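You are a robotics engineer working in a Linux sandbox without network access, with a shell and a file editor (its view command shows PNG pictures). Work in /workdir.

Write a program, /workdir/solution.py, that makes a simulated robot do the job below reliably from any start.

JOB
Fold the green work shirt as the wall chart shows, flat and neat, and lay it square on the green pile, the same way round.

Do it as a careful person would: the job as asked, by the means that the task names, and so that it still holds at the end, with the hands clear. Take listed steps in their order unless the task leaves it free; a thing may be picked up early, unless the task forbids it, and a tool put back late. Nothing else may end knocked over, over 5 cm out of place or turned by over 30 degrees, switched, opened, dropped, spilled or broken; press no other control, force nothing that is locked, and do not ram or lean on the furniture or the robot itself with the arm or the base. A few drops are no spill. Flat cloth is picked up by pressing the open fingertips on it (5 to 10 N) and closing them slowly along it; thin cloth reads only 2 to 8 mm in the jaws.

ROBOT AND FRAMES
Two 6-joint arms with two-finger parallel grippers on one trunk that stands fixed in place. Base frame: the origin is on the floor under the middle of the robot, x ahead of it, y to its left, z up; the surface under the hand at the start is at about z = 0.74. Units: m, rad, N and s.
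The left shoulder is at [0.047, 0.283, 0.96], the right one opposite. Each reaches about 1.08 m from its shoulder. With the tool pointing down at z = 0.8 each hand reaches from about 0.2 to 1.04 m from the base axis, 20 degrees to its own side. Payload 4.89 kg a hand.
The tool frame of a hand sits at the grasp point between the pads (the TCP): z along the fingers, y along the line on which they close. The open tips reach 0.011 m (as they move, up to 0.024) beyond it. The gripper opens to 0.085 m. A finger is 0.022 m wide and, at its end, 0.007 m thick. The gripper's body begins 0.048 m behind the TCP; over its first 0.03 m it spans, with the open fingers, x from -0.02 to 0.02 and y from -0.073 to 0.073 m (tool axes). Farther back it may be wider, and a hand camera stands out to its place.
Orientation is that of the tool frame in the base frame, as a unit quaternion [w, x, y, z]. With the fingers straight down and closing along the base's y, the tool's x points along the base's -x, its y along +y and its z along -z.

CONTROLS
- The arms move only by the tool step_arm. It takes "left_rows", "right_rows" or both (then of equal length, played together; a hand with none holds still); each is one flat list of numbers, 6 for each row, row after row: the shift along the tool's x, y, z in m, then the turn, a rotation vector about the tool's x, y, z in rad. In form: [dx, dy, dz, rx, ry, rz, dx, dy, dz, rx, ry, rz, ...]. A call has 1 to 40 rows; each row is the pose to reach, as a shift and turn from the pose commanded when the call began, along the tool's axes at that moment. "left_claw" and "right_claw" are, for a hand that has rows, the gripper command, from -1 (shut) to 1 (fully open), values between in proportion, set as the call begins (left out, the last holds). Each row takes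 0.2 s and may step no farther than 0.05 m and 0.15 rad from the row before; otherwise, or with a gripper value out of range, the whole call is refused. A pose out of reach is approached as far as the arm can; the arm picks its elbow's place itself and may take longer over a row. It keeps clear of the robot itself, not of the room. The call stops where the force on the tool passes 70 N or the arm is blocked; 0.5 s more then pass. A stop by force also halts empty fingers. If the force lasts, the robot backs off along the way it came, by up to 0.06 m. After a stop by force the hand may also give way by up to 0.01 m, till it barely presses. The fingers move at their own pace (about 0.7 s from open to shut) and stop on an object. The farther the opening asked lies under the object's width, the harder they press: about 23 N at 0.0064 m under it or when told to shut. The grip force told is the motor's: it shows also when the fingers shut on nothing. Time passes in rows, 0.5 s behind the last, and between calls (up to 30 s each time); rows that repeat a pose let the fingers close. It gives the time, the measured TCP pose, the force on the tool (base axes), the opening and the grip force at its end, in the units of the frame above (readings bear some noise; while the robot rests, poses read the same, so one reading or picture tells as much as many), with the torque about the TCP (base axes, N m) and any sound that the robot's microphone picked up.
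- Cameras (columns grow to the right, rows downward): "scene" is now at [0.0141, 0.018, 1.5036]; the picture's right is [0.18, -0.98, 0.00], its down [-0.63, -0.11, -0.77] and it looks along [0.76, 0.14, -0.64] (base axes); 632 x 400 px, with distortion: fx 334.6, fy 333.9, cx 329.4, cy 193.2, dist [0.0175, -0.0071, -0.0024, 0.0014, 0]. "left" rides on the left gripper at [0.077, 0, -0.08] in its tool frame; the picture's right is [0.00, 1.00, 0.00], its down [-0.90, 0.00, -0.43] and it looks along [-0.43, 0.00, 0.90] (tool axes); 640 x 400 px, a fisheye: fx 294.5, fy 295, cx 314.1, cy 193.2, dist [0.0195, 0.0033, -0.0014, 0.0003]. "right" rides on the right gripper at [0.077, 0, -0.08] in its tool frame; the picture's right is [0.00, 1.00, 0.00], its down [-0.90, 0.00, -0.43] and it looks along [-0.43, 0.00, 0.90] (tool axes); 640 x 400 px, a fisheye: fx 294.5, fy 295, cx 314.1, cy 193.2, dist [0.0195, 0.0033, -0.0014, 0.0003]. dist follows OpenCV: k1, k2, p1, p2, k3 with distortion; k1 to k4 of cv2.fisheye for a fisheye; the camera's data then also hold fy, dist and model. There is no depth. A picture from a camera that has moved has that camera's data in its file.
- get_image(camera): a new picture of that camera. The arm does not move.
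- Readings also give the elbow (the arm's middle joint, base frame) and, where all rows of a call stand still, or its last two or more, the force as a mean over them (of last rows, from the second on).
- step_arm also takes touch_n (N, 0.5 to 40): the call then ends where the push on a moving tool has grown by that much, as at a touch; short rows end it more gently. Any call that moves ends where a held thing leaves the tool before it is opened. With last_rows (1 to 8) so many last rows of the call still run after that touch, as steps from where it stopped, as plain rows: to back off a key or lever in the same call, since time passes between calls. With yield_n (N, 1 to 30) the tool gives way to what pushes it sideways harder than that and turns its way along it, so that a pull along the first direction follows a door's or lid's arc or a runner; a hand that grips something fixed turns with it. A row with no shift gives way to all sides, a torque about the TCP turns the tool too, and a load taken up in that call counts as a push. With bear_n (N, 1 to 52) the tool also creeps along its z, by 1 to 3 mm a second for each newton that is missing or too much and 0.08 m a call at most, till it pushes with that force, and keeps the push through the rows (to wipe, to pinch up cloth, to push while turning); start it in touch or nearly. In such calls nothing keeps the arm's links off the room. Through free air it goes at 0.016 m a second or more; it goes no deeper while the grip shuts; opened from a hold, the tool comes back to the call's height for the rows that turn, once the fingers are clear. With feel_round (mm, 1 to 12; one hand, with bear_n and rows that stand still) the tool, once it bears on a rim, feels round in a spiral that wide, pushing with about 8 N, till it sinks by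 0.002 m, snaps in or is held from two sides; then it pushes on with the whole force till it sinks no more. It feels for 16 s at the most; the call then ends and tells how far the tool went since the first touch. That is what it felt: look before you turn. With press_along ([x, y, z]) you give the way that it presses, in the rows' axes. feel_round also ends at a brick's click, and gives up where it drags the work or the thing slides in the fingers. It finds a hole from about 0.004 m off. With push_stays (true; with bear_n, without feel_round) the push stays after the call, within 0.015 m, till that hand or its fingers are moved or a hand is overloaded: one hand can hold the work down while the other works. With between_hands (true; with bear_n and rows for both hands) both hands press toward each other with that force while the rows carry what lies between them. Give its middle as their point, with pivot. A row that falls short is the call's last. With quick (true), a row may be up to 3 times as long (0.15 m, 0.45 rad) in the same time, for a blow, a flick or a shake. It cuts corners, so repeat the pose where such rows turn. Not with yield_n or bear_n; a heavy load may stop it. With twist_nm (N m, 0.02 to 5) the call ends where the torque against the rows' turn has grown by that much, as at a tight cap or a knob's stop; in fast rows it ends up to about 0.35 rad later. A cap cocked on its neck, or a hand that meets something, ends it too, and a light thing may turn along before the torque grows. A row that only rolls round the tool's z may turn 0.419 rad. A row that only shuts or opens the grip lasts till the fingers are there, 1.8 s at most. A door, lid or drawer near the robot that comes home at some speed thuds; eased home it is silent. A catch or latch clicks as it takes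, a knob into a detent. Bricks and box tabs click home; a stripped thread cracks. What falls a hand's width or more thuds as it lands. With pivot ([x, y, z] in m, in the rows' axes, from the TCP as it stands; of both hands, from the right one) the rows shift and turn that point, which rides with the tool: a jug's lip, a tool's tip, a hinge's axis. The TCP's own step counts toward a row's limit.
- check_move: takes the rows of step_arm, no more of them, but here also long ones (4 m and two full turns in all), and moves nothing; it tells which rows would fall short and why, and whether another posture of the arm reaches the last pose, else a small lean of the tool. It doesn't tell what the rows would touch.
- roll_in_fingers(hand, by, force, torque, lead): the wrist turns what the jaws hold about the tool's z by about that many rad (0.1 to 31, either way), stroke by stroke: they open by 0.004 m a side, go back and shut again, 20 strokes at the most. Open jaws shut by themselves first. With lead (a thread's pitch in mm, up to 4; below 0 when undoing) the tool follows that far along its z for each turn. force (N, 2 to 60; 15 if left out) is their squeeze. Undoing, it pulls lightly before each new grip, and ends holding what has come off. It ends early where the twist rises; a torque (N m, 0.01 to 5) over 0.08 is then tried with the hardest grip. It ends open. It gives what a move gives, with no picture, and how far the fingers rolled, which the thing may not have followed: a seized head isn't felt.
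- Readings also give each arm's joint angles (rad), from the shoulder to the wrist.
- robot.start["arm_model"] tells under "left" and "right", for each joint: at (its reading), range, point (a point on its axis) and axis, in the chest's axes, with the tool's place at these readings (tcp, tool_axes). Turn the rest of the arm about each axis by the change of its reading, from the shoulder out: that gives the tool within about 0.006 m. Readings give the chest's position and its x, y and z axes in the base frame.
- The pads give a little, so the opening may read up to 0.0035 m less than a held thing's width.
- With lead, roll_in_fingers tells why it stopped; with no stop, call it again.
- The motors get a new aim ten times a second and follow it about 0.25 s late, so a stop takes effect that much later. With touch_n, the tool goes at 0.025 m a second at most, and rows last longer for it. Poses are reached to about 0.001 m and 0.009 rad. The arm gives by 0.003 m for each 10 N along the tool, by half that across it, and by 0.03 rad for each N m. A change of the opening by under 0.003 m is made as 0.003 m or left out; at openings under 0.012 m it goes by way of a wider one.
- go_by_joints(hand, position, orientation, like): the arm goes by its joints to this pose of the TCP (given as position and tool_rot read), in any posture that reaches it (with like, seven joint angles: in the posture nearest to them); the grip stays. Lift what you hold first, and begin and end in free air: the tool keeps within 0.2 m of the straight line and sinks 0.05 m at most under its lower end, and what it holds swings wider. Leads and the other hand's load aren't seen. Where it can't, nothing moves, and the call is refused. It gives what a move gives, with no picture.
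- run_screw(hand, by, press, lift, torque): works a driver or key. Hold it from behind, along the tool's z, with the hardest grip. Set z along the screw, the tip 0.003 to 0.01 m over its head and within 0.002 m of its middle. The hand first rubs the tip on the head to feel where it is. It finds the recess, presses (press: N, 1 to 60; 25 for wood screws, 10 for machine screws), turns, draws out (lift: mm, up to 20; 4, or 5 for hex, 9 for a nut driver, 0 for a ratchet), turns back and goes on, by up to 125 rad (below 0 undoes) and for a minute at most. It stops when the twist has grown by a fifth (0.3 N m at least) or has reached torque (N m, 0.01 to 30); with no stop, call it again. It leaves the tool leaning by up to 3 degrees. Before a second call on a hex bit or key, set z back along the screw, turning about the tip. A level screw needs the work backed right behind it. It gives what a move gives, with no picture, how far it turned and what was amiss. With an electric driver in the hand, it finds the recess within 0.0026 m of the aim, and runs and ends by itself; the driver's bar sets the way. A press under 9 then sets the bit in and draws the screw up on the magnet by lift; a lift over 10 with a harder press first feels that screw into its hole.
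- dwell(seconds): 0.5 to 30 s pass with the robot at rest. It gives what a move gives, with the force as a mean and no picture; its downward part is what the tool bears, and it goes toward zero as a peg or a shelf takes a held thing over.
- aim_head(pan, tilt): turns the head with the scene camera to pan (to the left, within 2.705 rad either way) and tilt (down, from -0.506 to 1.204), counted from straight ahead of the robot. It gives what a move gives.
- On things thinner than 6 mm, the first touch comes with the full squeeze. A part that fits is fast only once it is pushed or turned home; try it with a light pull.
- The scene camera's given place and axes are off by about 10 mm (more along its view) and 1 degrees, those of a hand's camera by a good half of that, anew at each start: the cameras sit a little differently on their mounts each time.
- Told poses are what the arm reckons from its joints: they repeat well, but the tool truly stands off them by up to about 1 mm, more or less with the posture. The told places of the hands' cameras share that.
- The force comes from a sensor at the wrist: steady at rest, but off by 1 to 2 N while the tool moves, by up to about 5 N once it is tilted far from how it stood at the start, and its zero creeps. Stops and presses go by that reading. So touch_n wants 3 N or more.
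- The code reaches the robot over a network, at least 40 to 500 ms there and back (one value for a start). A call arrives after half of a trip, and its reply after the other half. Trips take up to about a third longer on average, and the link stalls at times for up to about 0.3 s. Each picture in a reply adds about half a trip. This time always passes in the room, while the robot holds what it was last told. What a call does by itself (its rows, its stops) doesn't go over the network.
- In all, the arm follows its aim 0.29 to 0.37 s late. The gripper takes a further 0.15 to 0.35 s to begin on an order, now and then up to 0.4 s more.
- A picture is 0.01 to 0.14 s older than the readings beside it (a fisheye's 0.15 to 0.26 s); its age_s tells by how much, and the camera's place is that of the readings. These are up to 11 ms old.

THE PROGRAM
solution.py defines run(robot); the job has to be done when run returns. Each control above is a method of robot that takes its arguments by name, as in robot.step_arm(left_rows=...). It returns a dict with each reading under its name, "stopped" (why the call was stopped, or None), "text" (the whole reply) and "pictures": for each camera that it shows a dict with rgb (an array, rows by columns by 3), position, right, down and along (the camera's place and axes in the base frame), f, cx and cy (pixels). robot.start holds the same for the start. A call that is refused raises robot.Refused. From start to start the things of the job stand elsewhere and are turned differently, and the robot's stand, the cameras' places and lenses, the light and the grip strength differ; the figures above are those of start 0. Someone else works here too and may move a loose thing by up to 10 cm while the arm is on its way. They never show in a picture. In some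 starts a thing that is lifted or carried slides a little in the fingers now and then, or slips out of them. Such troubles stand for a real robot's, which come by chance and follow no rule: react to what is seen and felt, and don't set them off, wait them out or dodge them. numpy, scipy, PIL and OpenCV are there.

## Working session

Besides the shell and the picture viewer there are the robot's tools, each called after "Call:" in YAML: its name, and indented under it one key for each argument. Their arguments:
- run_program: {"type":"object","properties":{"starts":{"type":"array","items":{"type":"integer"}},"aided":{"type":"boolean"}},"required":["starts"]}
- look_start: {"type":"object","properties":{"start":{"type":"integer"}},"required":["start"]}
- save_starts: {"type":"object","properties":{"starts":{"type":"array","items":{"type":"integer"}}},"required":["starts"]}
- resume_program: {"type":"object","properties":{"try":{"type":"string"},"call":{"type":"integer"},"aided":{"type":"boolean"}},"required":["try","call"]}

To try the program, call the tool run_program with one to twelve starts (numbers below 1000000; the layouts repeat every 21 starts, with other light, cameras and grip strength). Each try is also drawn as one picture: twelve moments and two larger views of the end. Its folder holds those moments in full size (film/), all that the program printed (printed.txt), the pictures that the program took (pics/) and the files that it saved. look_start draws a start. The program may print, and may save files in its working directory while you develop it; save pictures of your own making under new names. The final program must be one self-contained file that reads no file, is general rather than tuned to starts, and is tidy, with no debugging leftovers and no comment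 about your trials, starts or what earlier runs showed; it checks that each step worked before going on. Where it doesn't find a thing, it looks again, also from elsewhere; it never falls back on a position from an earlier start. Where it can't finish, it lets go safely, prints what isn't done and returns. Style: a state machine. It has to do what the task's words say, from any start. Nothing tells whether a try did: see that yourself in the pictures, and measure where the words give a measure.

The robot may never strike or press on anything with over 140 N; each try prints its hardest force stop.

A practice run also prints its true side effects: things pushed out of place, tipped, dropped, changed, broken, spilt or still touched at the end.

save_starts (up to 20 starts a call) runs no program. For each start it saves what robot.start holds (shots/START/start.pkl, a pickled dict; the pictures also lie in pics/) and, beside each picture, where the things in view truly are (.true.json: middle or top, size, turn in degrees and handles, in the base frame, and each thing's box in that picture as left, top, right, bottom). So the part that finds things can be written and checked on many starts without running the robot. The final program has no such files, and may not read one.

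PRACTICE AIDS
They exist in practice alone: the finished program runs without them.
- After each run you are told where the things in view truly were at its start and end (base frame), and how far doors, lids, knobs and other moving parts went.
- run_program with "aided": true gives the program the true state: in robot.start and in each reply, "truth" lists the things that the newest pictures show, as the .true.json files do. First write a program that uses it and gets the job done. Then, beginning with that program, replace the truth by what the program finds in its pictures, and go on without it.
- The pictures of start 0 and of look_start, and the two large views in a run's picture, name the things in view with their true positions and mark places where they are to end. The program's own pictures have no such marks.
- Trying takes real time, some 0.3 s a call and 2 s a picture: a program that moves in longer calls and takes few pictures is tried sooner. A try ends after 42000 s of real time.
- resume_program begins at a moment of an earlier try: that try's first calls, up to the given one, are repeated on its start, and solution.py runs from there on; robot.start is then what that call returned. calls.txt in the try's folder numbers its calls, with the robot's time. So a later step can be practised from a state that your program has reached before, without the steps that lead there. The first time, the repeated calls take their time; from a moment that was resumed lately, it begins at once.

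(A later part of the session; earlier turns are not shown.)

```bash
cd /workdir && cat src/s1_geom.py src/s3_motion.py
```

```text
"""Fold the green work shirt as the wall chart shows and lay it square on the green pile."""
import itertools

import cv2
import numpy as np
from scipy.optimize import least_squares
from scipy.spatial.transform import Rotation

LEFT, RIGHT = 'left', 'right'
HANDS = (LEFT, RIGHT)
SIDE = {LEFT: 1.0, RIGHT: -1.0}
OTHER = {LEFT: RIGHT, RIGHT: LEFT}
TABLE = 0.74

# The shirt, measured from its hem and its middle line, and its folded size.
PRINT_AT, COLLAR_AT, PRINT_TO_NECK = 0.479, 0.665, 0.2
FOLDED_WIDTH, FOLDED_LENGTH, COLLAR_TO_FOLD, PRINT_OFF_MIDDLE = 0.286, 0.36, 0.077, -0.027


class Trouble(Exception):
    """A move or a grip did not come out as it should."""


class Missed(Trouble):
    """A pinch caught too little of the cloth."""


class Unlike(Exception):
    """The shirt does not lie as the next step needs it."""


def expect(condition, otherwise):
    if not condition:
        raise Unlike(otherwise)


# ---------------------------------------------------------------- geometry

def vec(*values):
    return np.array(values, float)


def norm(v):
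    return float(np.linalg.norm(v))


def unit(v):
    return np.asarray(v, float) / (norm(v) + 1e-12)


def heading(angle):
    return vec(np.cos(angle), np.sin(angle))


def angle_of(v):
    return float(np.arctan2(v[1], v[0]))


def left_of(v):
    return vec(-v[1], v[0])


def wrap(angle, period=2 * np.pi):
    return (angle + period / 2) % period - period / 2


def above(xy, height):
    """The point that lies a given height over a place on the table."""
    return vec(xy[0], xy[1], TABLE + height)


def turn(rotation_vector):
    return Rotation.from_rotvec(rotation_vector).as_matrix()


def turn_between(a, b):
    return Rotation.from_matrix(a.T @ b).as_rotvec()


def tool_frame(yaw, lean=(0.0, 0.0)):
    """Fingers down, turned by yaw, then leant so that they point along the level vector lean (rad)."""
    lean = np.asarray(lean, float)
    axis = np.stack([lean[..., 1], -lean[..., 0], 0 * lean[..., 0]], -1)
    c, s = np.cos(yaw), np.sin(yaw)
    return turn(axis) @ np.array([[-c, -s, 0], [-s, c, 0], [0, 0, -1]])


# ---------------------------------------------------------------- the arms

UPPER_ARM, FOREARM, WRIST, TOOL, WRIST_OFFSET = 0.425, 0.392, 0.100, 0.242, 0.134
FINGERTIP = 0.023
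STRETCH = 0.806
BALL_RADII = vec(0.075, 0.075, 0.06, 0.06, 0.065, 0.065, 0.05, 0.045, 0.045, 0.05, 0.05, 0.05, 0.05,
                 0.05, 0.045, 0.042, 0.04, 0.024, 0.024, 0.027, 0.012)
HUB_BALL = 12


def arm_base(hand):
    return vec(0.06, 0.42 * SIDE[hand], 0.96)


def span(hand, point):
    """Level distance of a point from the arm's base."""
    return norm(np.asarray(point)[:2] - arm_base(hand)[:2])


def farthest_x(hand, y, radius):
    """The largest x at this y that lies within a radius of the arm's base."""
    base = arm_base(hand)
    return base[0] + np.sqrt(max(radius ** 2 - (y - base[1]) ** 2, 0.0))


def arm_shape(hand, tip, frames):
    """For several tool frames at one fingertip place: balls that cover the arm, its stretch and two wrist angles."""
    s, base, up = SIDE[hand], arm_base(hand), vec(0, 0, 1)
    x, y, z = frames[:, :, 0], frames[:, :, 1], frames[:, :, 2]
    position = tip - FINGERTIP * z
    hub = position - TOOL * z
    w = hub - base
    r = np.sqrt(np.maximum(w[:, 0] ** 2 + w[:, 1] ** 2 - WRIST_OFFSET ** 2, 1e-6))
    azimuth = np.arctan2(w[:, 1], w[:, 0]) + s * np.arctan2(WRIST_OFFSET, r)
    out = np.stack([np.cos(azimuth), np.sin(azimuth), 0 * r], 1)
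    inner = s * np.stack([out[:, 1], -out[:, 0], 0 * r], 1)
    pitch = np.arctan2((z * out).sum(1), -z[:, 2])
    link = out * np.cos(pitch)[:, None] + up * np.sin(pitch)[:, None]
    a, b = r - WRIST * np.cos(pitch), w[:, 2] - WRIST * np.sin(pitch)
    stretch = np.hypot(a, b)
    bend = np.arccos(np.clip((stretch ** 2 - UPPER_ARM ** 2 - FOREARM ** 2) / (2 * UPPER_ARM * FOREARM), -1, 1))
    lift = np.arctan2(a, b) - np.arctan2(FOREARM * np.sin(bend), UPPER_ARM + FOREARM * np.cos(bend))
    elbow = base + UPPER_ARM * (out * np.sin(lift)[:, None] + up * np.cos(lift)[:, None])
    knuckle = hub - WRIST * link
    wrist = knuckle - WRIST_OFFSET * inner
    sideways = (z * inner).sum(1)
    roll = np.arctan2(-(x * np.cross(z, link)).sum(1), -(x * link).sum(1))
    balls = [base + 0 * inner] + [base + 0.137 * inner + t * (elbow - base) for t in (0, 0.3, 0.65, 1)]
    balls += [elbow + t * (wrist - elbow) for t in (0, 0.25, 0.5, 0.75, 1)]
    balls += [(wrist + knuckle) / 2, knuckle, hub - 0.02 * z, hub + 0.04 * z]
    balls += [position - d * z for d in (0.15, 0.11, 0.075)]
    balls += [position - 0.055 * z + d * y for d in (-0.04, 0.04)]
    balls += [position + 0.085 * x - 0.09 * z, position - 0.01 * z]
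    return np.stack(balls, 1), stretch, sideways, roll


class Room:
    """The table's edges, the walls and the strip that is free to work on."""

    def __init__(self):
        self.front, self.back, self.wall = 0.0, 2.0, -2.0
        self.left, self.tall, self.pile = 2.0, 2.0, None

    def right(self):
        return float(self.pile.corners()[:, 1].max())

    def ground(self, point, margin=0.035):
        """Height over the table of what lies at or close to a place."""
        return self.pile.gear.height if self.pile.covers(point[:2], margin) else 0.0

    def clearance(self, points):
        """Distance of points from the table, what stands on it, the walls and the robot's own stand."""
        x, y, z = points[..., 0], points[..., 1], points[..., 2]
        floor = TABLE + 0.025 * (y > self.left - 0.02)
        if self.pile:
            floor = floor + self.pile.gear.height * self.pile.covers(points[..., :2], 0.02)
        sign = np.stack([self.tall - y, self.front + 0.4 - x, z - TABLE - 0.23])
        stand = np.stack([x - 0.17, z - 0.8])
        return np.min([z - floor, self.back - x, y - self.wall, np.hypot(x, y) - 0.1,
                       np.linalg.norm(np.maximum(sign, 0), axis=0),
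                       np.linalg.norm(np.maximum(stand, 0), axis=0)], axis=0)


# ---------------------------------------------------------------- motion

PINCH_OPENING, FULL_OPENING = 0.045, 0.085
TIP_TRAVEL, FINGER_WIDTH = 0.013, 0.022
PINCH_FORCE, RUB = 6.5, 0.0012
PAT_FORCE, PAT_RISE = 10.0, 0.06
CLOTH_STIFFNESS = 150.0
MOST_ROWS = 11
LEANS = np.array([(0.0, 0.0)] + [size * heading(a) for size in np.arange(0.12, 1.5, 0.12)
                                 for a in np.linspace(0, 2 * np.pi, 8 + 2 * int(size * 14), endpoint=False)])


class Aim:
    """Where the fingertips go, the hand's yaw, the lean wished for, and whether it must be kept along the jaws."""

    def __init__(self, position, yaw, lean=(0.0, 0.0), level=False):
        self.position, self.yaw, self.lean, self.level = np.asarray(position, float), yaw, vec(*lean), level

    def turned(self, angle):
        return Aim(self.position, self.yaw + angle, self.lean, self.level)

    def shifted(self, x, y, z):
        return Aim(self.position + [x, y, z], self.yaw, self.lean, self.level)


def as_stops(paths):
    return [dict(zip(paths, aims)) for aims in zip(*paths.values())]


class Arms:
    """Plans and plays the moves of both arms, clear of the room and of each other.

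    A stop is a dict with an Aim for each hand that moves. While a hand holds cloth, the half turns
    chosen at its pinch are added to the yaw of its aims.
    """

    def __init__(self, robot, room):
        self.robot, self.room, self.state = robot, room, dict(robot.start)
        self.position, self.lean = {}, {}
        self.yaw, self.half_turns = dict.fromkeys(HANDS, 0.0), dict.fromkeys(HANDS, 0.0)
        self.shut, self.strokes, self.misses = set(), {}, 0
        for hand in HANDS:
            self.read_pose(hand, with_turn=True)

    def measured(self, hand):
        w, x, y, z = self.state[hand + '_tool_rot']
        frame = Rotation.from_quat([x, y, z, w]).as_matrix()
        return self.state[hand + '_position'] + FINGERTIP * frame[:, 2], frame

    def read_pose(self, hand, with_turn=False):
        self.position[hand], frame = self.measured(hand)
        if with_turn:
            lean = self.lean[hand] = unit(frame[:2, 2]) * np.arccos(np.clip(-frame[2, 2], -1, 1))
            self.yaw[hand] += wrap(angle_of(-(turn([-lean[1], lean[0], 0]) @ frame)[:, 0]) - self.yaw[hand])

    def frame(self, hand):
        return tool_frame(self.yaw[hand], self.lean[hand])

    def place(self, hand):
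        return self.position[hand][:2]

    def height(self, hand):
        return self.position[hand][2] - TABLE

    def here(self, hand):
        return Aim(self.position[hand], self.yaw[hand] - self.half_turns[hand], self.lean[hand])

    def row(self, hand, shift):
        """A pose for a track: the hand as it is, moved by a level shift."""
        return self.position[hand] + np.r_[shift, 0.0], self.yaw[hand], self.lean[hand]

    def width(self, hand):
        return self.state[hand + '_gripper_width']

    def holds(self, hand):
        return hand in self.shut and 0.0006 < self.width(hand) < 0.03

    def balls(self, hand):
        return arm_shape(hand, self.position[hand], self.frame(hand)[None])[0][0]

    def best_lean(self, hand, aim, others=None, previous=None):
        """The lean that suits an aim best: (lean, the arm's balls, shortfall in m, cost)."""
        if aim.level:
            closing = left_of(heading(aim.yaw))
            leans = np.arange(-1.0, 1.01, 0.05)[:, None] * heading(aim.yaw) + (aim.lean @ closing) * closing
        else:
            leans = np.vstack([LEANS, aim.lean])
        balls, stretch, sideways, roll = arm_shape(hand, aim.position, tool_frame(aim.yaw, leans))
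        gap = (self.room.clearance(balls[:, 2:-1]) - BALL_RADII[2:-1]).min(1)
        roll += 2 * np.pi * np.round((angle_of(aim.position - arm_base(hand)) - aim.yaw - roll) / (2 * np.pi))
        short = np.maximum(stretch - STRETCH, 0) * 3 + np.maximum(0.19 - stretch, 0) + np.maximum(-gap, 0)
        short += np.maximum(0.17 - np.linalg.norm(balls[:, HUB_BALL, :2] - arm_base(hand)[:2], axis=1), 0)
        short += 0.2 * np.maximum(abs(sideways) - 0.88, 0) + 0.1 * np.maximum(abs(roll) - 2.98, 0)
        crowding = np.maximum(0.015 - gap, 0)
        if others is not None:
            squares = (balls ** 2).sum(2)[:, :, None] + (others ** 2).sum(1) - 2 * balls @ others.T
            apart = (np.sqrt(np.maximum(squares, 0)) - BALL_RADII[:, None] - BALL_RADII).min((1, 2))
            short += np.maximum(0.015 - apart, 0)
            crowding += 0.5 * np.maximum(0.05 - apart, 0)
        cost = 200 * short + 12 * crowding + 8 * np.maximum(stretch - 0.78, 0) + ((leans - aim.lean) ** 2).sum(1)
        if previous is not None:
            cost += 0.3 * ((leans - previous) ** 2).sum(1)
        best = np.argmin(cost)
        return leans[best], balls[best], short[best], cost[best]

    def settle(self, stop, previous=None):
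        """Leans for the hands at one stop: (leans, shortfall, cost)."""
        balls = {hand: None if hand in stop else self.balls(hand) for hand in HANDS}
        found = {}
        for hand in (list(stop) * 2)[:2 * len(stop) - 1]:
            found[hand] = self.best_lean(hand, stop[hand], balls[OTHER[hand]], previous and previous[hand])
            balls[hand] = found[hand][1]
        return ({hand: f[0] for hand, f in found.items()},
                sum(f[2] for f in found.values()), sum(f[3] for f in found.values()))

    def choose_half_turns(self, stops):
        """Half a turn makes no difference to a pinch: (cost, shortfall at the pinch, half turns that suit best)."""
        choices, weights = [], vec(4.0, *[1.0] * (len(stops) - 1))
        for hand, first in stops[0].items():
            scored = []
            for extra in np.pi * np.arange(-3, 4):
                if abs(first.yaw + extra - angle_of(first.position - arm_base(hand))) < 3.3:
                    cost = weights @ [self.best_lean(hand, stop[hand].turned(extra))[3] for stop in stops]
                    scored.append((cost + 0.04 * abs(first.yaw + extra - self.yaw[hand]), extra))
            choices.append(sorted(scored)[:2])
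        results = []
        for choice in itertools.product(*choices):
            extras = {**self.half_turns, **{hand: extra for hand, (_, extra) in zip(stops[0], choice)}}
            settled = [self.settle({hand: aim.turned(extras[hand]) for hand, aim in stop.items()}) for stop in stops]
            turning = sum(abs(aim.yaw + extras[hand] - self.yaw[hand]) for hand, aim in stops[0].items())
            results.append((weights @ [s[2] for s in settled] + 0.04 * turning, settled[0][1], extras))
        return min(results, key=lambda result: result[0])

    def move(self, stops, speed=0.5, wait=0, rest=0, opening=None):
        """Take the hands through the stops together, with still rows before (wait) and after (rest).

        The way is played in short calls, so that the grips are checked often.
        """
        hands = list(stops[0])
        track = {hand: [(self.position[hand], self.yaw[hand], self.lean[hand])] * (1 + wait) for hand in hands}
        for stop in stops:
            stop = {hand: stop[hand].turned(self.half_turns[hand]) for hand in hands}
            begin = {hand: track[hand][-1] for hand in hands}
            legs = int(np.ceil(max(max(norm(stop[hand].position - begin[hand][0]) / 0.2,
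                                       abs(stop[hand].yaw - begin[hand][1]), 0.01) for hand in hands)))
            for leg in range(1, legs + 1):
                t = leg / legs
                now = {hand: Aim(begin[hand][0] * (1 - t) + aim.position * t, begin[hand][1] * (1 - t) + aim.yaw * t,
                                 aim.lean * t, aim.level and leg == legs) for hand, aim in stop.items()}
                last = {hand: track[hand][-1] for hand in hands}
                leans = self.settle(now, {hand: last[hand][2] for hand in hands})[0]
                ends = {hand: (now[hand].position, now[hand].yaw, leans[hand]) for hand in hands}
                rows = max(max(norm(ends[hand][0] - last[hand][0]) / (0.2 * speed),
                               np.hypot(ends[hand][1] - last[hand][1], norm(ends[hand][2] - last[hand][2])) / 0.33)
                           for hand in hands)
                rows = max(1, int(np.ceil(rows - 0.03)))
                for hand in hands:
                    track[hand] += [tuple(a + (b - a) * row / rows for a, b in zip(last[hand], ends[hand]))
                                    for row in range(1, rows + 1)]
        track = {hand: track[hand][1:] + track[hand][-1:] * rest for hand in hands}
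        count = len(track[hands[0]])
        for part in np.array_split(range(count), np.ceil(count / MOST_ROWS)):
            self.play({hand: [poses[row] for row in part] for hand, poses in track.items()}, opening)
        for hand in hands:
            short = norm(self.measured(hand)[0] - self.position[hand]) > 0.025
            if rest or short:
                self.read_pose(hand, with_turn=short)
            if short:
                raise Trouble(f'the {hand} hand fell short of its aim')

    def play(self, track, opening=None, **feel):
        """One call: rows for a track of poses. With a stop by feel, the hands must not turn in it."""
        call = dict(feel)
        for hand, poses in track.items():
            start = self.frame(hand)
            origin = self.position[hand] - FINGERTIP * start[:, 2]
            frames = [tool_frame(yaw, lean) for _, yaw, lean in poses]
            rows = np.array([np.r_[start.T @ (pose[0] - FINGERTIP * frame[:, 2] - origin), turn_between(start, frame)]
                             for pose, frame in zip(poses, frames)])
            steps = np.diff(np.vstack([np.zeros(6), rows]), axis=0).reshape(-1, 2, 3)
            if (np.linalg.norm(steps, axis=2) > [0.049, 0.148]).any():
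                call['quick'] = True
            call[hand + '_rows'] = rows.ravel().tolist()
            if hand in self.shut:
                call[hand + '_claw'] = -1.0
            elif opening:
                call[hand + '_claw'] = float(np.clip(opening / 0.0425 - 1, -1, 1))
        self.state.update(self.robot.step_arm(**call))
        trouble = None if feel else self.state['stopped']
        if trouble and 'left the tool' in trouble and not self.shut:
            for hand in track:
                self.read_pose(hand, with_turn=True)
            return self.move([{hand: Aim(*poses[-1]).turned(-self.half_turns[hand]) for hand, poses in track.items()}],
                             0.3, opening=opening)
        for hand, poses in track.items():
            self.position[hand], self.yaw[hand], self.lean[hand] = poses[-1]
            if feel or trouble:
                self.read_pose(hand, with_turn=bool(trouble))
        empty = [hand for hand in self.shut if not self.holds(hand) and not ('bear_n' in feel and hand in track)]
        if empty or trouble:
            raise Trouble(f'the {empty[0]} hand is empty' if empty else trouble)

    def within_reach(self, hand, aim):
        """The aim, turned a little if the hand cannot reach it as it is."""
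        for twist in (0.0, 0.2, -0.2, 0.4, -0.4):
            if min(self.best_lean(hand, aim.turned(twist + extra))[2] for extra in np.pi * np.arange(-2, 3)) < 0.005:
                return aim.turned(twist)
        return aim

    def set_down(self, spots, later=(), opening=PINCH_OPENING):
        """Press the open fingertips on the cloth at these aims; later are the stops to come."""
        _, short, half_turns = self.choose_half_turns([spots, *later])
        if short > 0.02:
            raise Unlike('the cloth is out of reach')
        self.half_turns = half_turns
        shorter = TIP_TRAVEL * (opening / FULL_OPENING) ** 2
        self.move([{hand: aim.shifted(0, 0, rise - shorter) for hand, aim in spots.items()}
                   for rise in (0.115, 0.035, 0.01, 0.0)], speed=0.55, opening=opening)
        for _ in range(3):
            if min(self.state[hand + '_wrist_force'][2] for hand in spots) < 4.0:
                self.press(spots, PINCH_FORCE, 3)

    def pinch(self, spots, later=(), opening=PINCH_OPENING):
        """Set the fingertips down and shut them on the cloth, rubbing it a little meanwhile."""
        self.set_down({hand: self.within_reach(hand, aim) for hand, aim in spots.items()}, later, opening)
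        self.shut.update(spots)
        for rubs in (max(3, round(opening / 0.017)), 3, 3):
            if max(map(self.width, spots)) > 0.014:
                self.play({hand: [self.row(hand, rub * heading(self.yaw[hand])) for rub in (RUB, 0.0) * rubs]
                           for hand in spots}, bear_n=PINCH_FORCE)
        for hand in spots:
            if not 0.0018 < self.width(hand) < 0.03:
                self.misses += 1
                raise Missed(f'the {hand} hand did not catch the cloth')
        self.misses = 0

    def press(self, hands, force, rows=1, shift=(0.0, 0.0)):
        """Bear on what lies under the fingertips, and slide it by a shift."""
        self.play({hand: [self.row(hand, vec(*shift) * row / rows) for row in range(1, rows + 1)] for hand in hands},
                  bear_n=force)

    def lift(self, hand, rise):
        """Take an open hand straight up."""
        self.move([{hand: self.here(hand).shifted(0, 0, rise)}], 0.2)

    def pat(self, hand, spots):
        """At each of these aims the open fingertips press the cloth flat."""
        spots = [self.within_reach(hand, aim) for aim in spots]
        self.half_turns = self.choose_half_turns([{hand: aim} for aim in spots])[2]
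        way = [spots[0].shifted(0, 0, 2 * PAT_RISE)]
        for aim in spots:
            over = aim.shifted(0, 0, PAT_RISE)
            self.move(as_stops({hand: [*way, over, over, aim]}), 0.3, opening=PINCH_OPENING)
            self.press([hand], PAT_FORCE)
            way = [over, over]
        self.lift(hand, 2 * PAT_RISE)

    def plan_stroke(self, *steps):
        """How both hands smooth the cloth as they let go: each step is a shift and the share of their lean left."""
        self.strokes = dict.fromkeys(HANDS, steps)

    def let_go(self, hands, then=()):
        """Open these hands, make the planned stroke or else draw back, lift them and go on to further stops."""
        self.shut.difference_update(hands)
        self.half_turns.update(dict.fromkeys(hands, 0.0))
        stops = as_stops({hand: [Aim(self.position[hand] + shift, self.yaw[hand], self.lean[hand] * share)
                                 for shift, share in self.strokes.pop(hand, [(-0.03 * self.frame(hand)[:, 2], 1.0)])]
                          for hand in hands})
        line = self.place(LEFT) - self.place(RIGHT)
        apart = unit(line) * np.clip(0.16 - norm(line) / 2, 0.0, 0.08)
        self.move([*stops, {hand: aim.shifted(*(SIDE[hand] * apart), 0.09) for hand, aim in stops[-1].items()}, *then],
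                  wait=3, rest=2 * bool(then), opening=PINCH_OPENING)

    def tension(self):
        """The pull between the hands (N) and their distance."""
        line = self.position[LEFT] - self.position[RIGHT]
        forces = vec(*self.state['right_wrist_force']) - self.state['left_wrist_force']
        return float(forces @ unit(line)) / 2, norm(line)

    def stretch(self, most):
        """Part the hands till the cloth between them is taut; gives the distance at which it barely is."""
        for _ in range(3):
            pull, distance = self.tension()
            if pull > 2.0 or distance > most - 0.004:
                break
            way = unit(self.position[LEFT] - self.position[RIGHT])
            steps = np.linspace(0, (most - distance) / 2, 6)[1:]
            self.play({hand: [(self.position[hand] + SIDE[hand] * step * way, self.yaw[hand], self.lean[hand])
                              for step in steps] for hand in HANDS}, touch_n=3.0)
        pull, distance = self.tension()
        return distance - max(pull - 1.2, 0.0) / CLOTH_STIFFNESS
```

```bash
cd /workdir && cat src/s2_vision.py
```

```text
# ---------------------------------------------------------------- seeing

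CELL = 0.0025
UNSEEN, BARE, GREEN, PALE, THING = range(5)
CLOTH_HEIGHT = 0.005


def cells(low, high, cell=CELL):
    """A grid of places on the table; the first index runs along x."""
    ranges = (np.arange(a, b, cell, dtype='f4') for a, b in zip(low, high))
    return np.stack(np.meshgrid(*ranges, indexing='ij'), -1)


def disc(radius):
    return cv2.getStructuringElement(cv2.MORPH_ELLIPSE, (2 * radius + 1, 2 * radius + 1))


def opened(mask, radius):
    return cv2.morphologyEx(mask.astype('u1'), cv2.MORPH_OPEN, disc(radius)) > 0


def closed(mask, radius):
    return cv2.morphologyEx(mask.astype('u1'), cv2.MORPH_CLOSE, disc(radius)) > 0


def grown(mask, radius):
    return cv2.dilate(mask.astype('u1'), disc(radius)) > 0


def blobs(mask, least):
    """The connected parts of a mask that have at least so many cells, the largest first."""
    _, labels, stats, _ = cv2.connectedComponentsWithStats(mask.astype('u1'))
    sizes = stats[1:, cv2.CC_STAT_AREA]
    return [labels == 1 + i for i in np.argsort(-sizes) if sizes[i] >= least]


def border(mask):
    """The cells along the outer border of a mask's largest part, in order."""
    contours, _ = cv2.findContours(mask.astype('u1'), cv2.RETR_EXTERNAL, cv2.CHAIN_APPROX_NONE)
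    return max(contours, key=cv2.contourArea)[:, 0]


def filled(mask):
    return cv2.fillPoly(np.zeros(mask.shape, 'u1'), [border(mask)], 1) > 0


class Box:
    """A rectangle on the table: its middle, the way its length points, its size, and any print on it."""

    def __init__(self, middle, angle, length, width, gear=None):
        self.middle, self.angle, self.length, self.width = np.asarray(middle, float), angle, length, width
        self.gear = gear
        self.along = heading(angle)
        self.across = left_of(self.along)

    def at(self, along, across):
        return self.middle + along * self.along + across * self.across

    def local(self, points):
        return (points - self.middle) @ np.array([self.along, self.across]).T

    def covers(self, points, margin=0.0):
        local = abs(self.local(points))
        return (local[..., 0] < self.length / 2 + margin) & (local[..., 1] < self.width / 2 + margin)

    def corners(self):
        return np.array([self.at(a * self.length / 2, b * self.width / 2) for a in (-1, 1) for b in (-1, 1)])

    def following(self, gear):
        """This box, moved as its print has moved."""
        angle = self.angle + gear.angle_near(self.gear.spin) - self.gear.spin
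        middle = Box(gear.middle, angle, 0.0, 0.0).at(*-self.local(self.gear.middle))
        return Box(middle, angle, self.length, self.width, gear)


class View:
    """A picture whose pixels are sorted into bare wood, green cloth and pale print."""

    def __init__(self, camera, picture, mount, wood=None):
        self.camera, self.picture = camera, picture
        self.remount(mount)
        red, green, blue = cv2.split(np.log(cv2.GaussianBlur(picture['rgb'], (0, 0), 0.8).astype('f4') + 2))
        self.light, tint = green, np.dstack([red - green, green - blue, green])
        if wood is None:
            samples = self.sample(tint, cells((0.5, -0.4), (0.9, 0.2), 0.01), 0.0).reshape(-1, 3)
            wood = np.median(samples[(samples[:, 0] > 0) & (samples[:, 2] > 4)], axis=0)
        self.wood = wood
        redder, yellower, lighter = cv2.split(tint - wood.astype('f4'))
        by_fingers = np.arange(len(green))[:, None] > picture['cy'] + 20
        self.kinds = np.select([(redder < -0.26) & (yellower > -0.25) & (green > 2.5),
                                (abs(redder - 0.035) < 0.105) & (abs(yellower - 0.03) < 0.25) & (lighter > -0.75),
                                (redder < -0.07) & (yellower > -0.42) & (lighter > -0.35),
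                                by_fingers & (lighter < -0.5)],
                               [GREEN, BARE, PALE, UNSEEN], THING).astype('u1')
        self.kinds[(self.kinds == PALE) & grown(opened(self.kinds == BARE, 1), 2)] = THING

    def pose(self, mount):
        """The camera's place and axes, given by how much it is shifted and turned on its mount."""
        axes = np.array([self.picture[name] for name in ('right', 'down', 'along')])
        return self.picture['position'] + mount[:3] @ axes, turn(mount[3:]) @ axes

    def remount(self, mount):
        self.place, self.axes = self.pose(mount)

    def pixels(self, points):
        lens, k = self.picture, np.asarray(self.picture['dist'], 'f4')
        x, y, z = np.moveaxis((points - self.place.astype('f4')) @ self.axes.T.astype('f4'), -1, 0)
        if lens['model'] == 'fisheye':
            r = np.sqrt(x * x + y * y) + 1e-9
            angle = np.arctan2(r, z)
            t, seen = angle * angle, angle < 1.05
            scale = angle * (1 + t * (k[0] + t * (k[1] + t * (k[2] + t * k[3])))) / r
            u, v = x * scale, y * scale
        else:
            x, y = x / np.maximum(z, 1e-3), y / np.maximum(z, 1e-3)
            t = x * x + y * y
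            scale, seen = 1 + t * (k[0] + t * (k[1] + t * k[4])), (z > 0) & (t < 2.2)
            u = x * scale + 2 * k[2] * x * y + k[3] * (t + 2 * x * x)
            v = y * scale + 2 * k[3] * x * y + k[2] * (t + 2 * y * y)
        return (np.where(seen, u * lens['f'] + lens['cx'], -9).astype('f4'),
                np.where(seen, v * lens['fy'] + lens['cy'], -9).astype('f4'))

    def sample(self, image, grid, height):
        """What an image of this view shows at a grid's places, at a height over the table."""
        u, v = self.pixels(np.dstack([grid, np.full(grid.shape[:2], TABLE + height, 'f4')]))
        return cv2.remap(image, u, v, cv2.INTER_NEAREST if image.dtype == np.uint8 else cv2.INTER_LINEAR)

    def lifted(self, points, height, to):
        """Where the lines of sight to points at one height pass another height."""
        over = self.place[2] - TABLE
        return self.place[:2] + (points - self.place[:2]) * ((over - to) / (over - height))

    def plan(self, grid, height):
        return self.sample(self.kinds, grid, height)


class Eyes:
    """Takes views, with what is known about each camera's mount and colour cast."""

    def __init__(self, robot):
        self.robot = robot
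        self.mounts = {camera: np.zeros(6) for camera in robot.start['pictures']}
        self.first = {camera: View(camera, picture, self.mounts[camera])
                      for camera, picture in robot.start['pictures'].items()}

    def view(self, camera):
        picture = self.robot.get_image(camera=camera)['pictures'][camera]
        return View(camera, picture, self.mounts[camera], self.first[camera].wood)


def grain(view, grid):
    """The wood's grain as a view shows it, and where it shows any."""
    steep = np.linalg.norm(grid - view.place[:2], axis=2) < 1.25 * (view.place[2] - TABLE)
    valid = (~grown(~closed(view.plan(grid, 0.0) == BARE, 1), 4) & steep).astype('f4')
    light = view.sample(view.light, grid, 0.0) * valid

    def mean(sigma):
        return cv2.GaussianBlur(light, (0, 0), sigma) / (cv2.GaussianBlur(valid, (0, 0), sigma) + 1e-6)
    return np.clip(mean(1.0) - mean(5.0), -0.03, 0.03) * valid, valid


def grain_matches(first, second, reach, half=24):
    """Patches of grain that two views share: (cell, shift in cells, weight matrix) for each."""
    (a, a_valid), (b, b_valid) = first, second
    shared = cv2.blur(a_valid * b_valid, (2 * half, 2 * half))
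    rim = half + reach
    for i, j in itertools.product(range(rim, a.shape[0] - rim, 28), range(rim, a.shape[1] - rim, 28)):
        if shared[i, j] < 0.85:
            continue
        score = cv2.matchTemplate(b[i - rim:i + rim, j - rim:j + rim], a[i - half:i + half, j - half:j + half],
                                  cv2.TM_CCOEFF_NORMED)
        p, q = np.unravel_index(score.argmax(), score.shape)
        if score[p, q] < 0.45 or min(p, q) < 1 or max(p, q) > 2 * reach - 1:
            continue
        s = score[p - 1:p + 2, q - 1:q + 2].astype(float)
        mixed = (s[0, 2] + s[2, 0] - s[0, 0] - s[2, 2]) / 4
        bend = np.array([[2 * s[1, 1] - s[0, 1] - s[2, 1], mixed], [mixed, 2 * s[1, 1] - s[1, 0] - s[1, 2]]])
        if np.linalg.eigvalsh(bend)[0] > 0.003:
            offset = np.linalg.solve(bend, [(s[2, 1] - s[0, 1]) / 2, (s[1, 2] - s[1, 0]) / 2])
            yield (i, j), vec(p, q) - reach + offset, np.linalg.cholesky(bend / (1.1 - s[1, 1])).T


def calibrate(views, mounts):
    """Find how the hand cameras really sit, so that all views agree about the wood's grain."""
    grid = cells((0.15, -0.9), (1.25, 0.65))
    spread = np.tile(np.repeat([0.004, 0.007], 3), 2)
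    for reach in (9, 4):
        grains = [grain(view, grid) for view in views]
        matches = [(m, n, grid[cell], grid[cell] + shift * CELL, weight)
                   for m, n in itertools.combinations(range(len(views)), 2)
                   for cell, shift, weight in grain_matches(grains[m], grains[n], reach)]
        if len(matches) < 10:
            return False
        m, n, here, there, weights = (np.array(column) for column in zip(*matches))
        rays = [np.array([views[v].axes @ (above(p, 0.0) - views[v].place) for v, p in zip(which, points)])
                for which, points in ((m, here), (n, there))]

        def misfit(guess):
            trial = dict(zip(HANDS, (guess * spread).reshape(2, 6)))
            places, axes = (np.array(column) for column in zip(*(v.pose(trial[v.camera]) for v in views)))
            hits = []
            for which, ray in zip((m, n), rays):
                way = np.einsum('ni,nij->nj', ray, axes[which])
                hits.append(places[which, :2] + way[:, :2] * (TABLE - places[which, 2:]) / way[:, 2:])
            return np.r_[np.einsum('nij,nj->ni', weights, (hits[0] - hits[1]) / CELL).ravel() * 2, guess * 0.5]
        guess = np.concatenate([mounts[hand] for hand in HANDS]) / spread
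        for loss in ('soft_l1', 'cauchy'):
            guess = least_squares(misfit, guess, loss=loss, max_nfev=25).x
        mounts.update(zip(HANDS, (guess * spread).reshape(2, 6)))
        for view in views:
            view.remount(mounts[view.camera])
    return True


def find_room(views, room):
    """Fill in the table's edges from where bare wood is seen."""
    grid = cells((0.05, -1.3), (1.45, 0.9), 0.005)
    bare = blobs(opened(np.any([view.plan(grid, 0.0) == BARE for view in views], axis=0), 1), 4000)
    if not bare:
        return False
    x, y = grid[:, 0, 0], grid[0, :, 1]
    rows, columns = x[bare[0].sum(1) > 50], y[bare[0].sum(0) > 12]
    room.front, room.back, room.wall = float(rows[0]), float(rows[-1]) - 0.01, float(columns[0]) + 0.02
    return True


def find_clutter(views, room):
    """Fill in where the other things on the table begin, left of the pile."""
    grid = cells((room.front + 0.025, room.right() + 0.3), (room.front + 0.66, room.right() + 1.1), 0.005)
    plans = np.array([view.plan(grid, 0.003) for view in views])
    bare = opened((plans == BARE).any(0), 1)
    cloth = grown(opened((plans == GREEN).any(0) & ~bare, 2), 6)
    things = blobs(opened(((plans >= PALE).sum(0) >= 2) & ~bare & ~cloth, 1), 10)
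    points = np.vstack([grid[thing] for thing in things] + [grid[-1, -1]])
    room.left = float(points[:, 1].min())
    room.tall = max(float(points[points[:, 0] > room.front + 0.42, 1].min()) - 0.02, room.left)


class Print:
    """The gear on a shirt's chest: its middle, its height, and its turn (to within a tooth) if it lies whole."""

    TEETH, FIRST_TOOTH, AREA = 12, -0.166, 0.0085

    def __init__(self, middle, height, spin):
        self.middle, self.height, self.spin = middle, height, spin

    def angle_near(self, angle):
        return angle + wrap(self.spin - angle, 2 * np.pi / self.TEETH)


def prints_in(view, grid, height, allowed):
    """Pale patches amid green in one view: (merit, middle, gear phase or None) for each."""
    plan = view.plan(grid, height)
    found = []
    for patch in blobs(closed(opened(plan == PALE, 1), 3), 40)[:8]:
        shape = filled(patch)
        middle, area = grid[shape].mean(0), shape.sum() * CELL ** 2
        amid = (plan[grown(shape, 5) & ~grown(shape, 2)] == GREEN).mean()
        if area < 1.6 * Print.AREA and amid > 0.3 and allowed(middle):
            spokes = grid[grown(shape, 2) & (plan == PALE)] - middle
            phase = np.exp(1j * Print.TEETH * np.arctan2(spokes[:, 1], spokes[:, 0])).mean()
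            whole = amid > 0.9 and area > 0.65 * Print.AREA and abs(phase) > 0.03
            found.append((area * amid ** 2 * (1 + 3 * whole), middle, phase if whole else None))
    return found


def find_print(views, grid, height, allowed=lambda middle: True):
    """The best print on a grid, located by all the views that show it; None if there is none."""
    seen = [(max(found, key=lambda f: f[0]), view) for view in views
            for found in [prints_in(view, grid, height, allowed)] if found]
    if not seen:
        return None
    (top, anchor, phase), _ = max(seen, key=lambda s: s[0][0])
    seen = [(f, view) for f, view in seen if f[0] > 0.3 * top and norm(f[1] - anchor) < 0.1]
    weights = np.array([f[0] / top for f, _ in seen])[:, None]

    def sightings(at):
        return np.array([view.lifted(f[1], height, at) for f, view in seen])

    def middle(at):
        return (weights * sightings(at)).sum(0) / weights.sum()
    doubt = 0.012 if phase is None else 0.002
    at = min(np.arange(0.004, 0.15, 0.002),
             key=lambda h: (weights * (sightings(h) - middle(h)) ** 2).sum() / doubt ** 2 + ((h - height) / 0.02) ** 2)
    phases = [f[2] for f, _ in seen if f[2] is not None]
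    spin = None if phase is None else np.angle(sum(phases)) / Print.TEETH - Print.FIRST_TOOTH
    return Print(middle(at), float(at), spin)


def footprint(views, grid, height):
    """Where a flat green thing of this height stands: no view sees wood at its foot or at its top."""
    plans = np.array([view.plan(grid, at) for view in views for at in (0.004, height - 0.004)])
    return opened((plans == GREEN).any(0) & ~(plans == BARE).any(0), 2)


def find_pile(views, grid):
    """The pile's top shirt as a box whose length points to the collar, with its print; None if unseen."""
    gear = find_print(views, grid, 0.04)
    if gear is None or gear.spin is None:
        return None
    grid = cells(gear.middle - 0.3, gear.middle + 0.3)
    stands = footprint(views, grid, gear.height) | (np.linalg.norm(grid - gear.middle, axis=2) < 0.09)

    def fit(box):
        return stands[box.covers(grid, -0.015)].mean() - stands[box.covers(grid, 0.05) & ~box.covers(grid, 0.02)].mean()
    pile = max((Box(gear.middle - PRINT_OFF_MIDDLE * heading(angle), angle, FOLDED_LENGTH, FOLDED_WIDTH, gear)
                for angle in map(gear.angle_near, (-0.52, 0.0, 0.52))), key=fit)
    return pile if fit(pile) > 0.6 else None


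class Shape:
    """The shirt's outline on the table, merged from several views, without what the pile covers or hides."""

    def __init__(self, views, room):
        pile, grid = room.pile, cells((room.front - 0.04, room.wall), (room.back, room.left + 0.25))
        plans = np.array([view.plan(grid, CLOTH_HEIGHT) for view in views])
        bare, on_pile = (plans == BARE).any(0), pile.covers(grid, 0.025)
        for plan, view in zip(plans, views):
            plan[on_pile | pile.covers(view.lifted(grid, CLOTH_HEIGHT, pile.gear.height), 0.015)] = UNSEEN
        green = opened((plans == GREEN).any(0) & ~bare, 1)
        pale = (plans == PALE).any(0) & ~bare & grown(green, 12) & (grid[..., 1] < room.left - 0.01)
        parts = blobs(opened(closed(green | pale, 2) & ~bare, 1), 1500)
        if not parts:
            raise Unlike('the shirt is not in sight')
        mask = filled(max(parts, key=lambda part: (part & green).sum()))
        columns, rows = border(mask).T
        self.views, self.points, self.outline = views, grid[mask].astype(float), grid[rows, columns].astype(float)
        self.free = grown(bare, 4)[rows, columns] | (abs(self.outline[:, 0] - room.front) < 0.02)
        self.middle = self.points.mean(0)

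    def find_print(self, height):
        grid = cells(self.points.min(0) - 0.08, self.points.max(0) + 0.08)
        return find_print(self.views, grid, height,
                          lambda middle: np.linalg.norm(self.points - middle, axis=1).min() < 0.02)

    def tip(self, score, reach=0.05):
        """The free outline point where a score is highest, and the way into the cloth from there."""
        values = np.where(self.free, score(self.outline), -np.inf)
        if not np.isfinite(values.max()):
            raise Unlike('no free edge of the shirt is in sight')
        best = self.outline[values.argmax()]
        near = np.linalg.norm(self.outline - best, axis=1) < 0.03
        point = self.outline[near & (values > values.max() - 0.003)].mean(0)
        return point, unit(self.points[np.linalg.norm(self.points - point, axis=1) < reach].mean(0) - point)

    def profile(self, origin, along, outward, low, high):
        """How far the cloth reaches outward from a line, centimetre by centimetre along it."""
        t, r = (self.outline - origin) @ along, (self.outline - origin) @ outward
        rows = []
        for at in np.arange(low, high, 0.01):
            near = np.flatnonzero(abs(t - at) < 0.005)
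            if len(near) and self.free[near[r[near].argmax()]]:
                rows.append((at, r[near].max() + CELL / 2))
        return np.array(rows).reshape(-1, 2)

    def edge(self, origin, along, outward, low, high):
        """The straight line that fits such a profile: (its point abreast of the origin, its direction)."""
        t, r = self.profile(origin, along, outward, low, high).T
        if len(t) < 6:
            raise Unlike('an edge of the shirt is not in sight')
        i, j = np.triu_indices(len(t), len(t) // 3)
        slope = np.median((r[j] - r[i]) / (t[j] - t[i]))
        return origin + outward * np.median(r - slope * t), unit(along + slope * outward)
```

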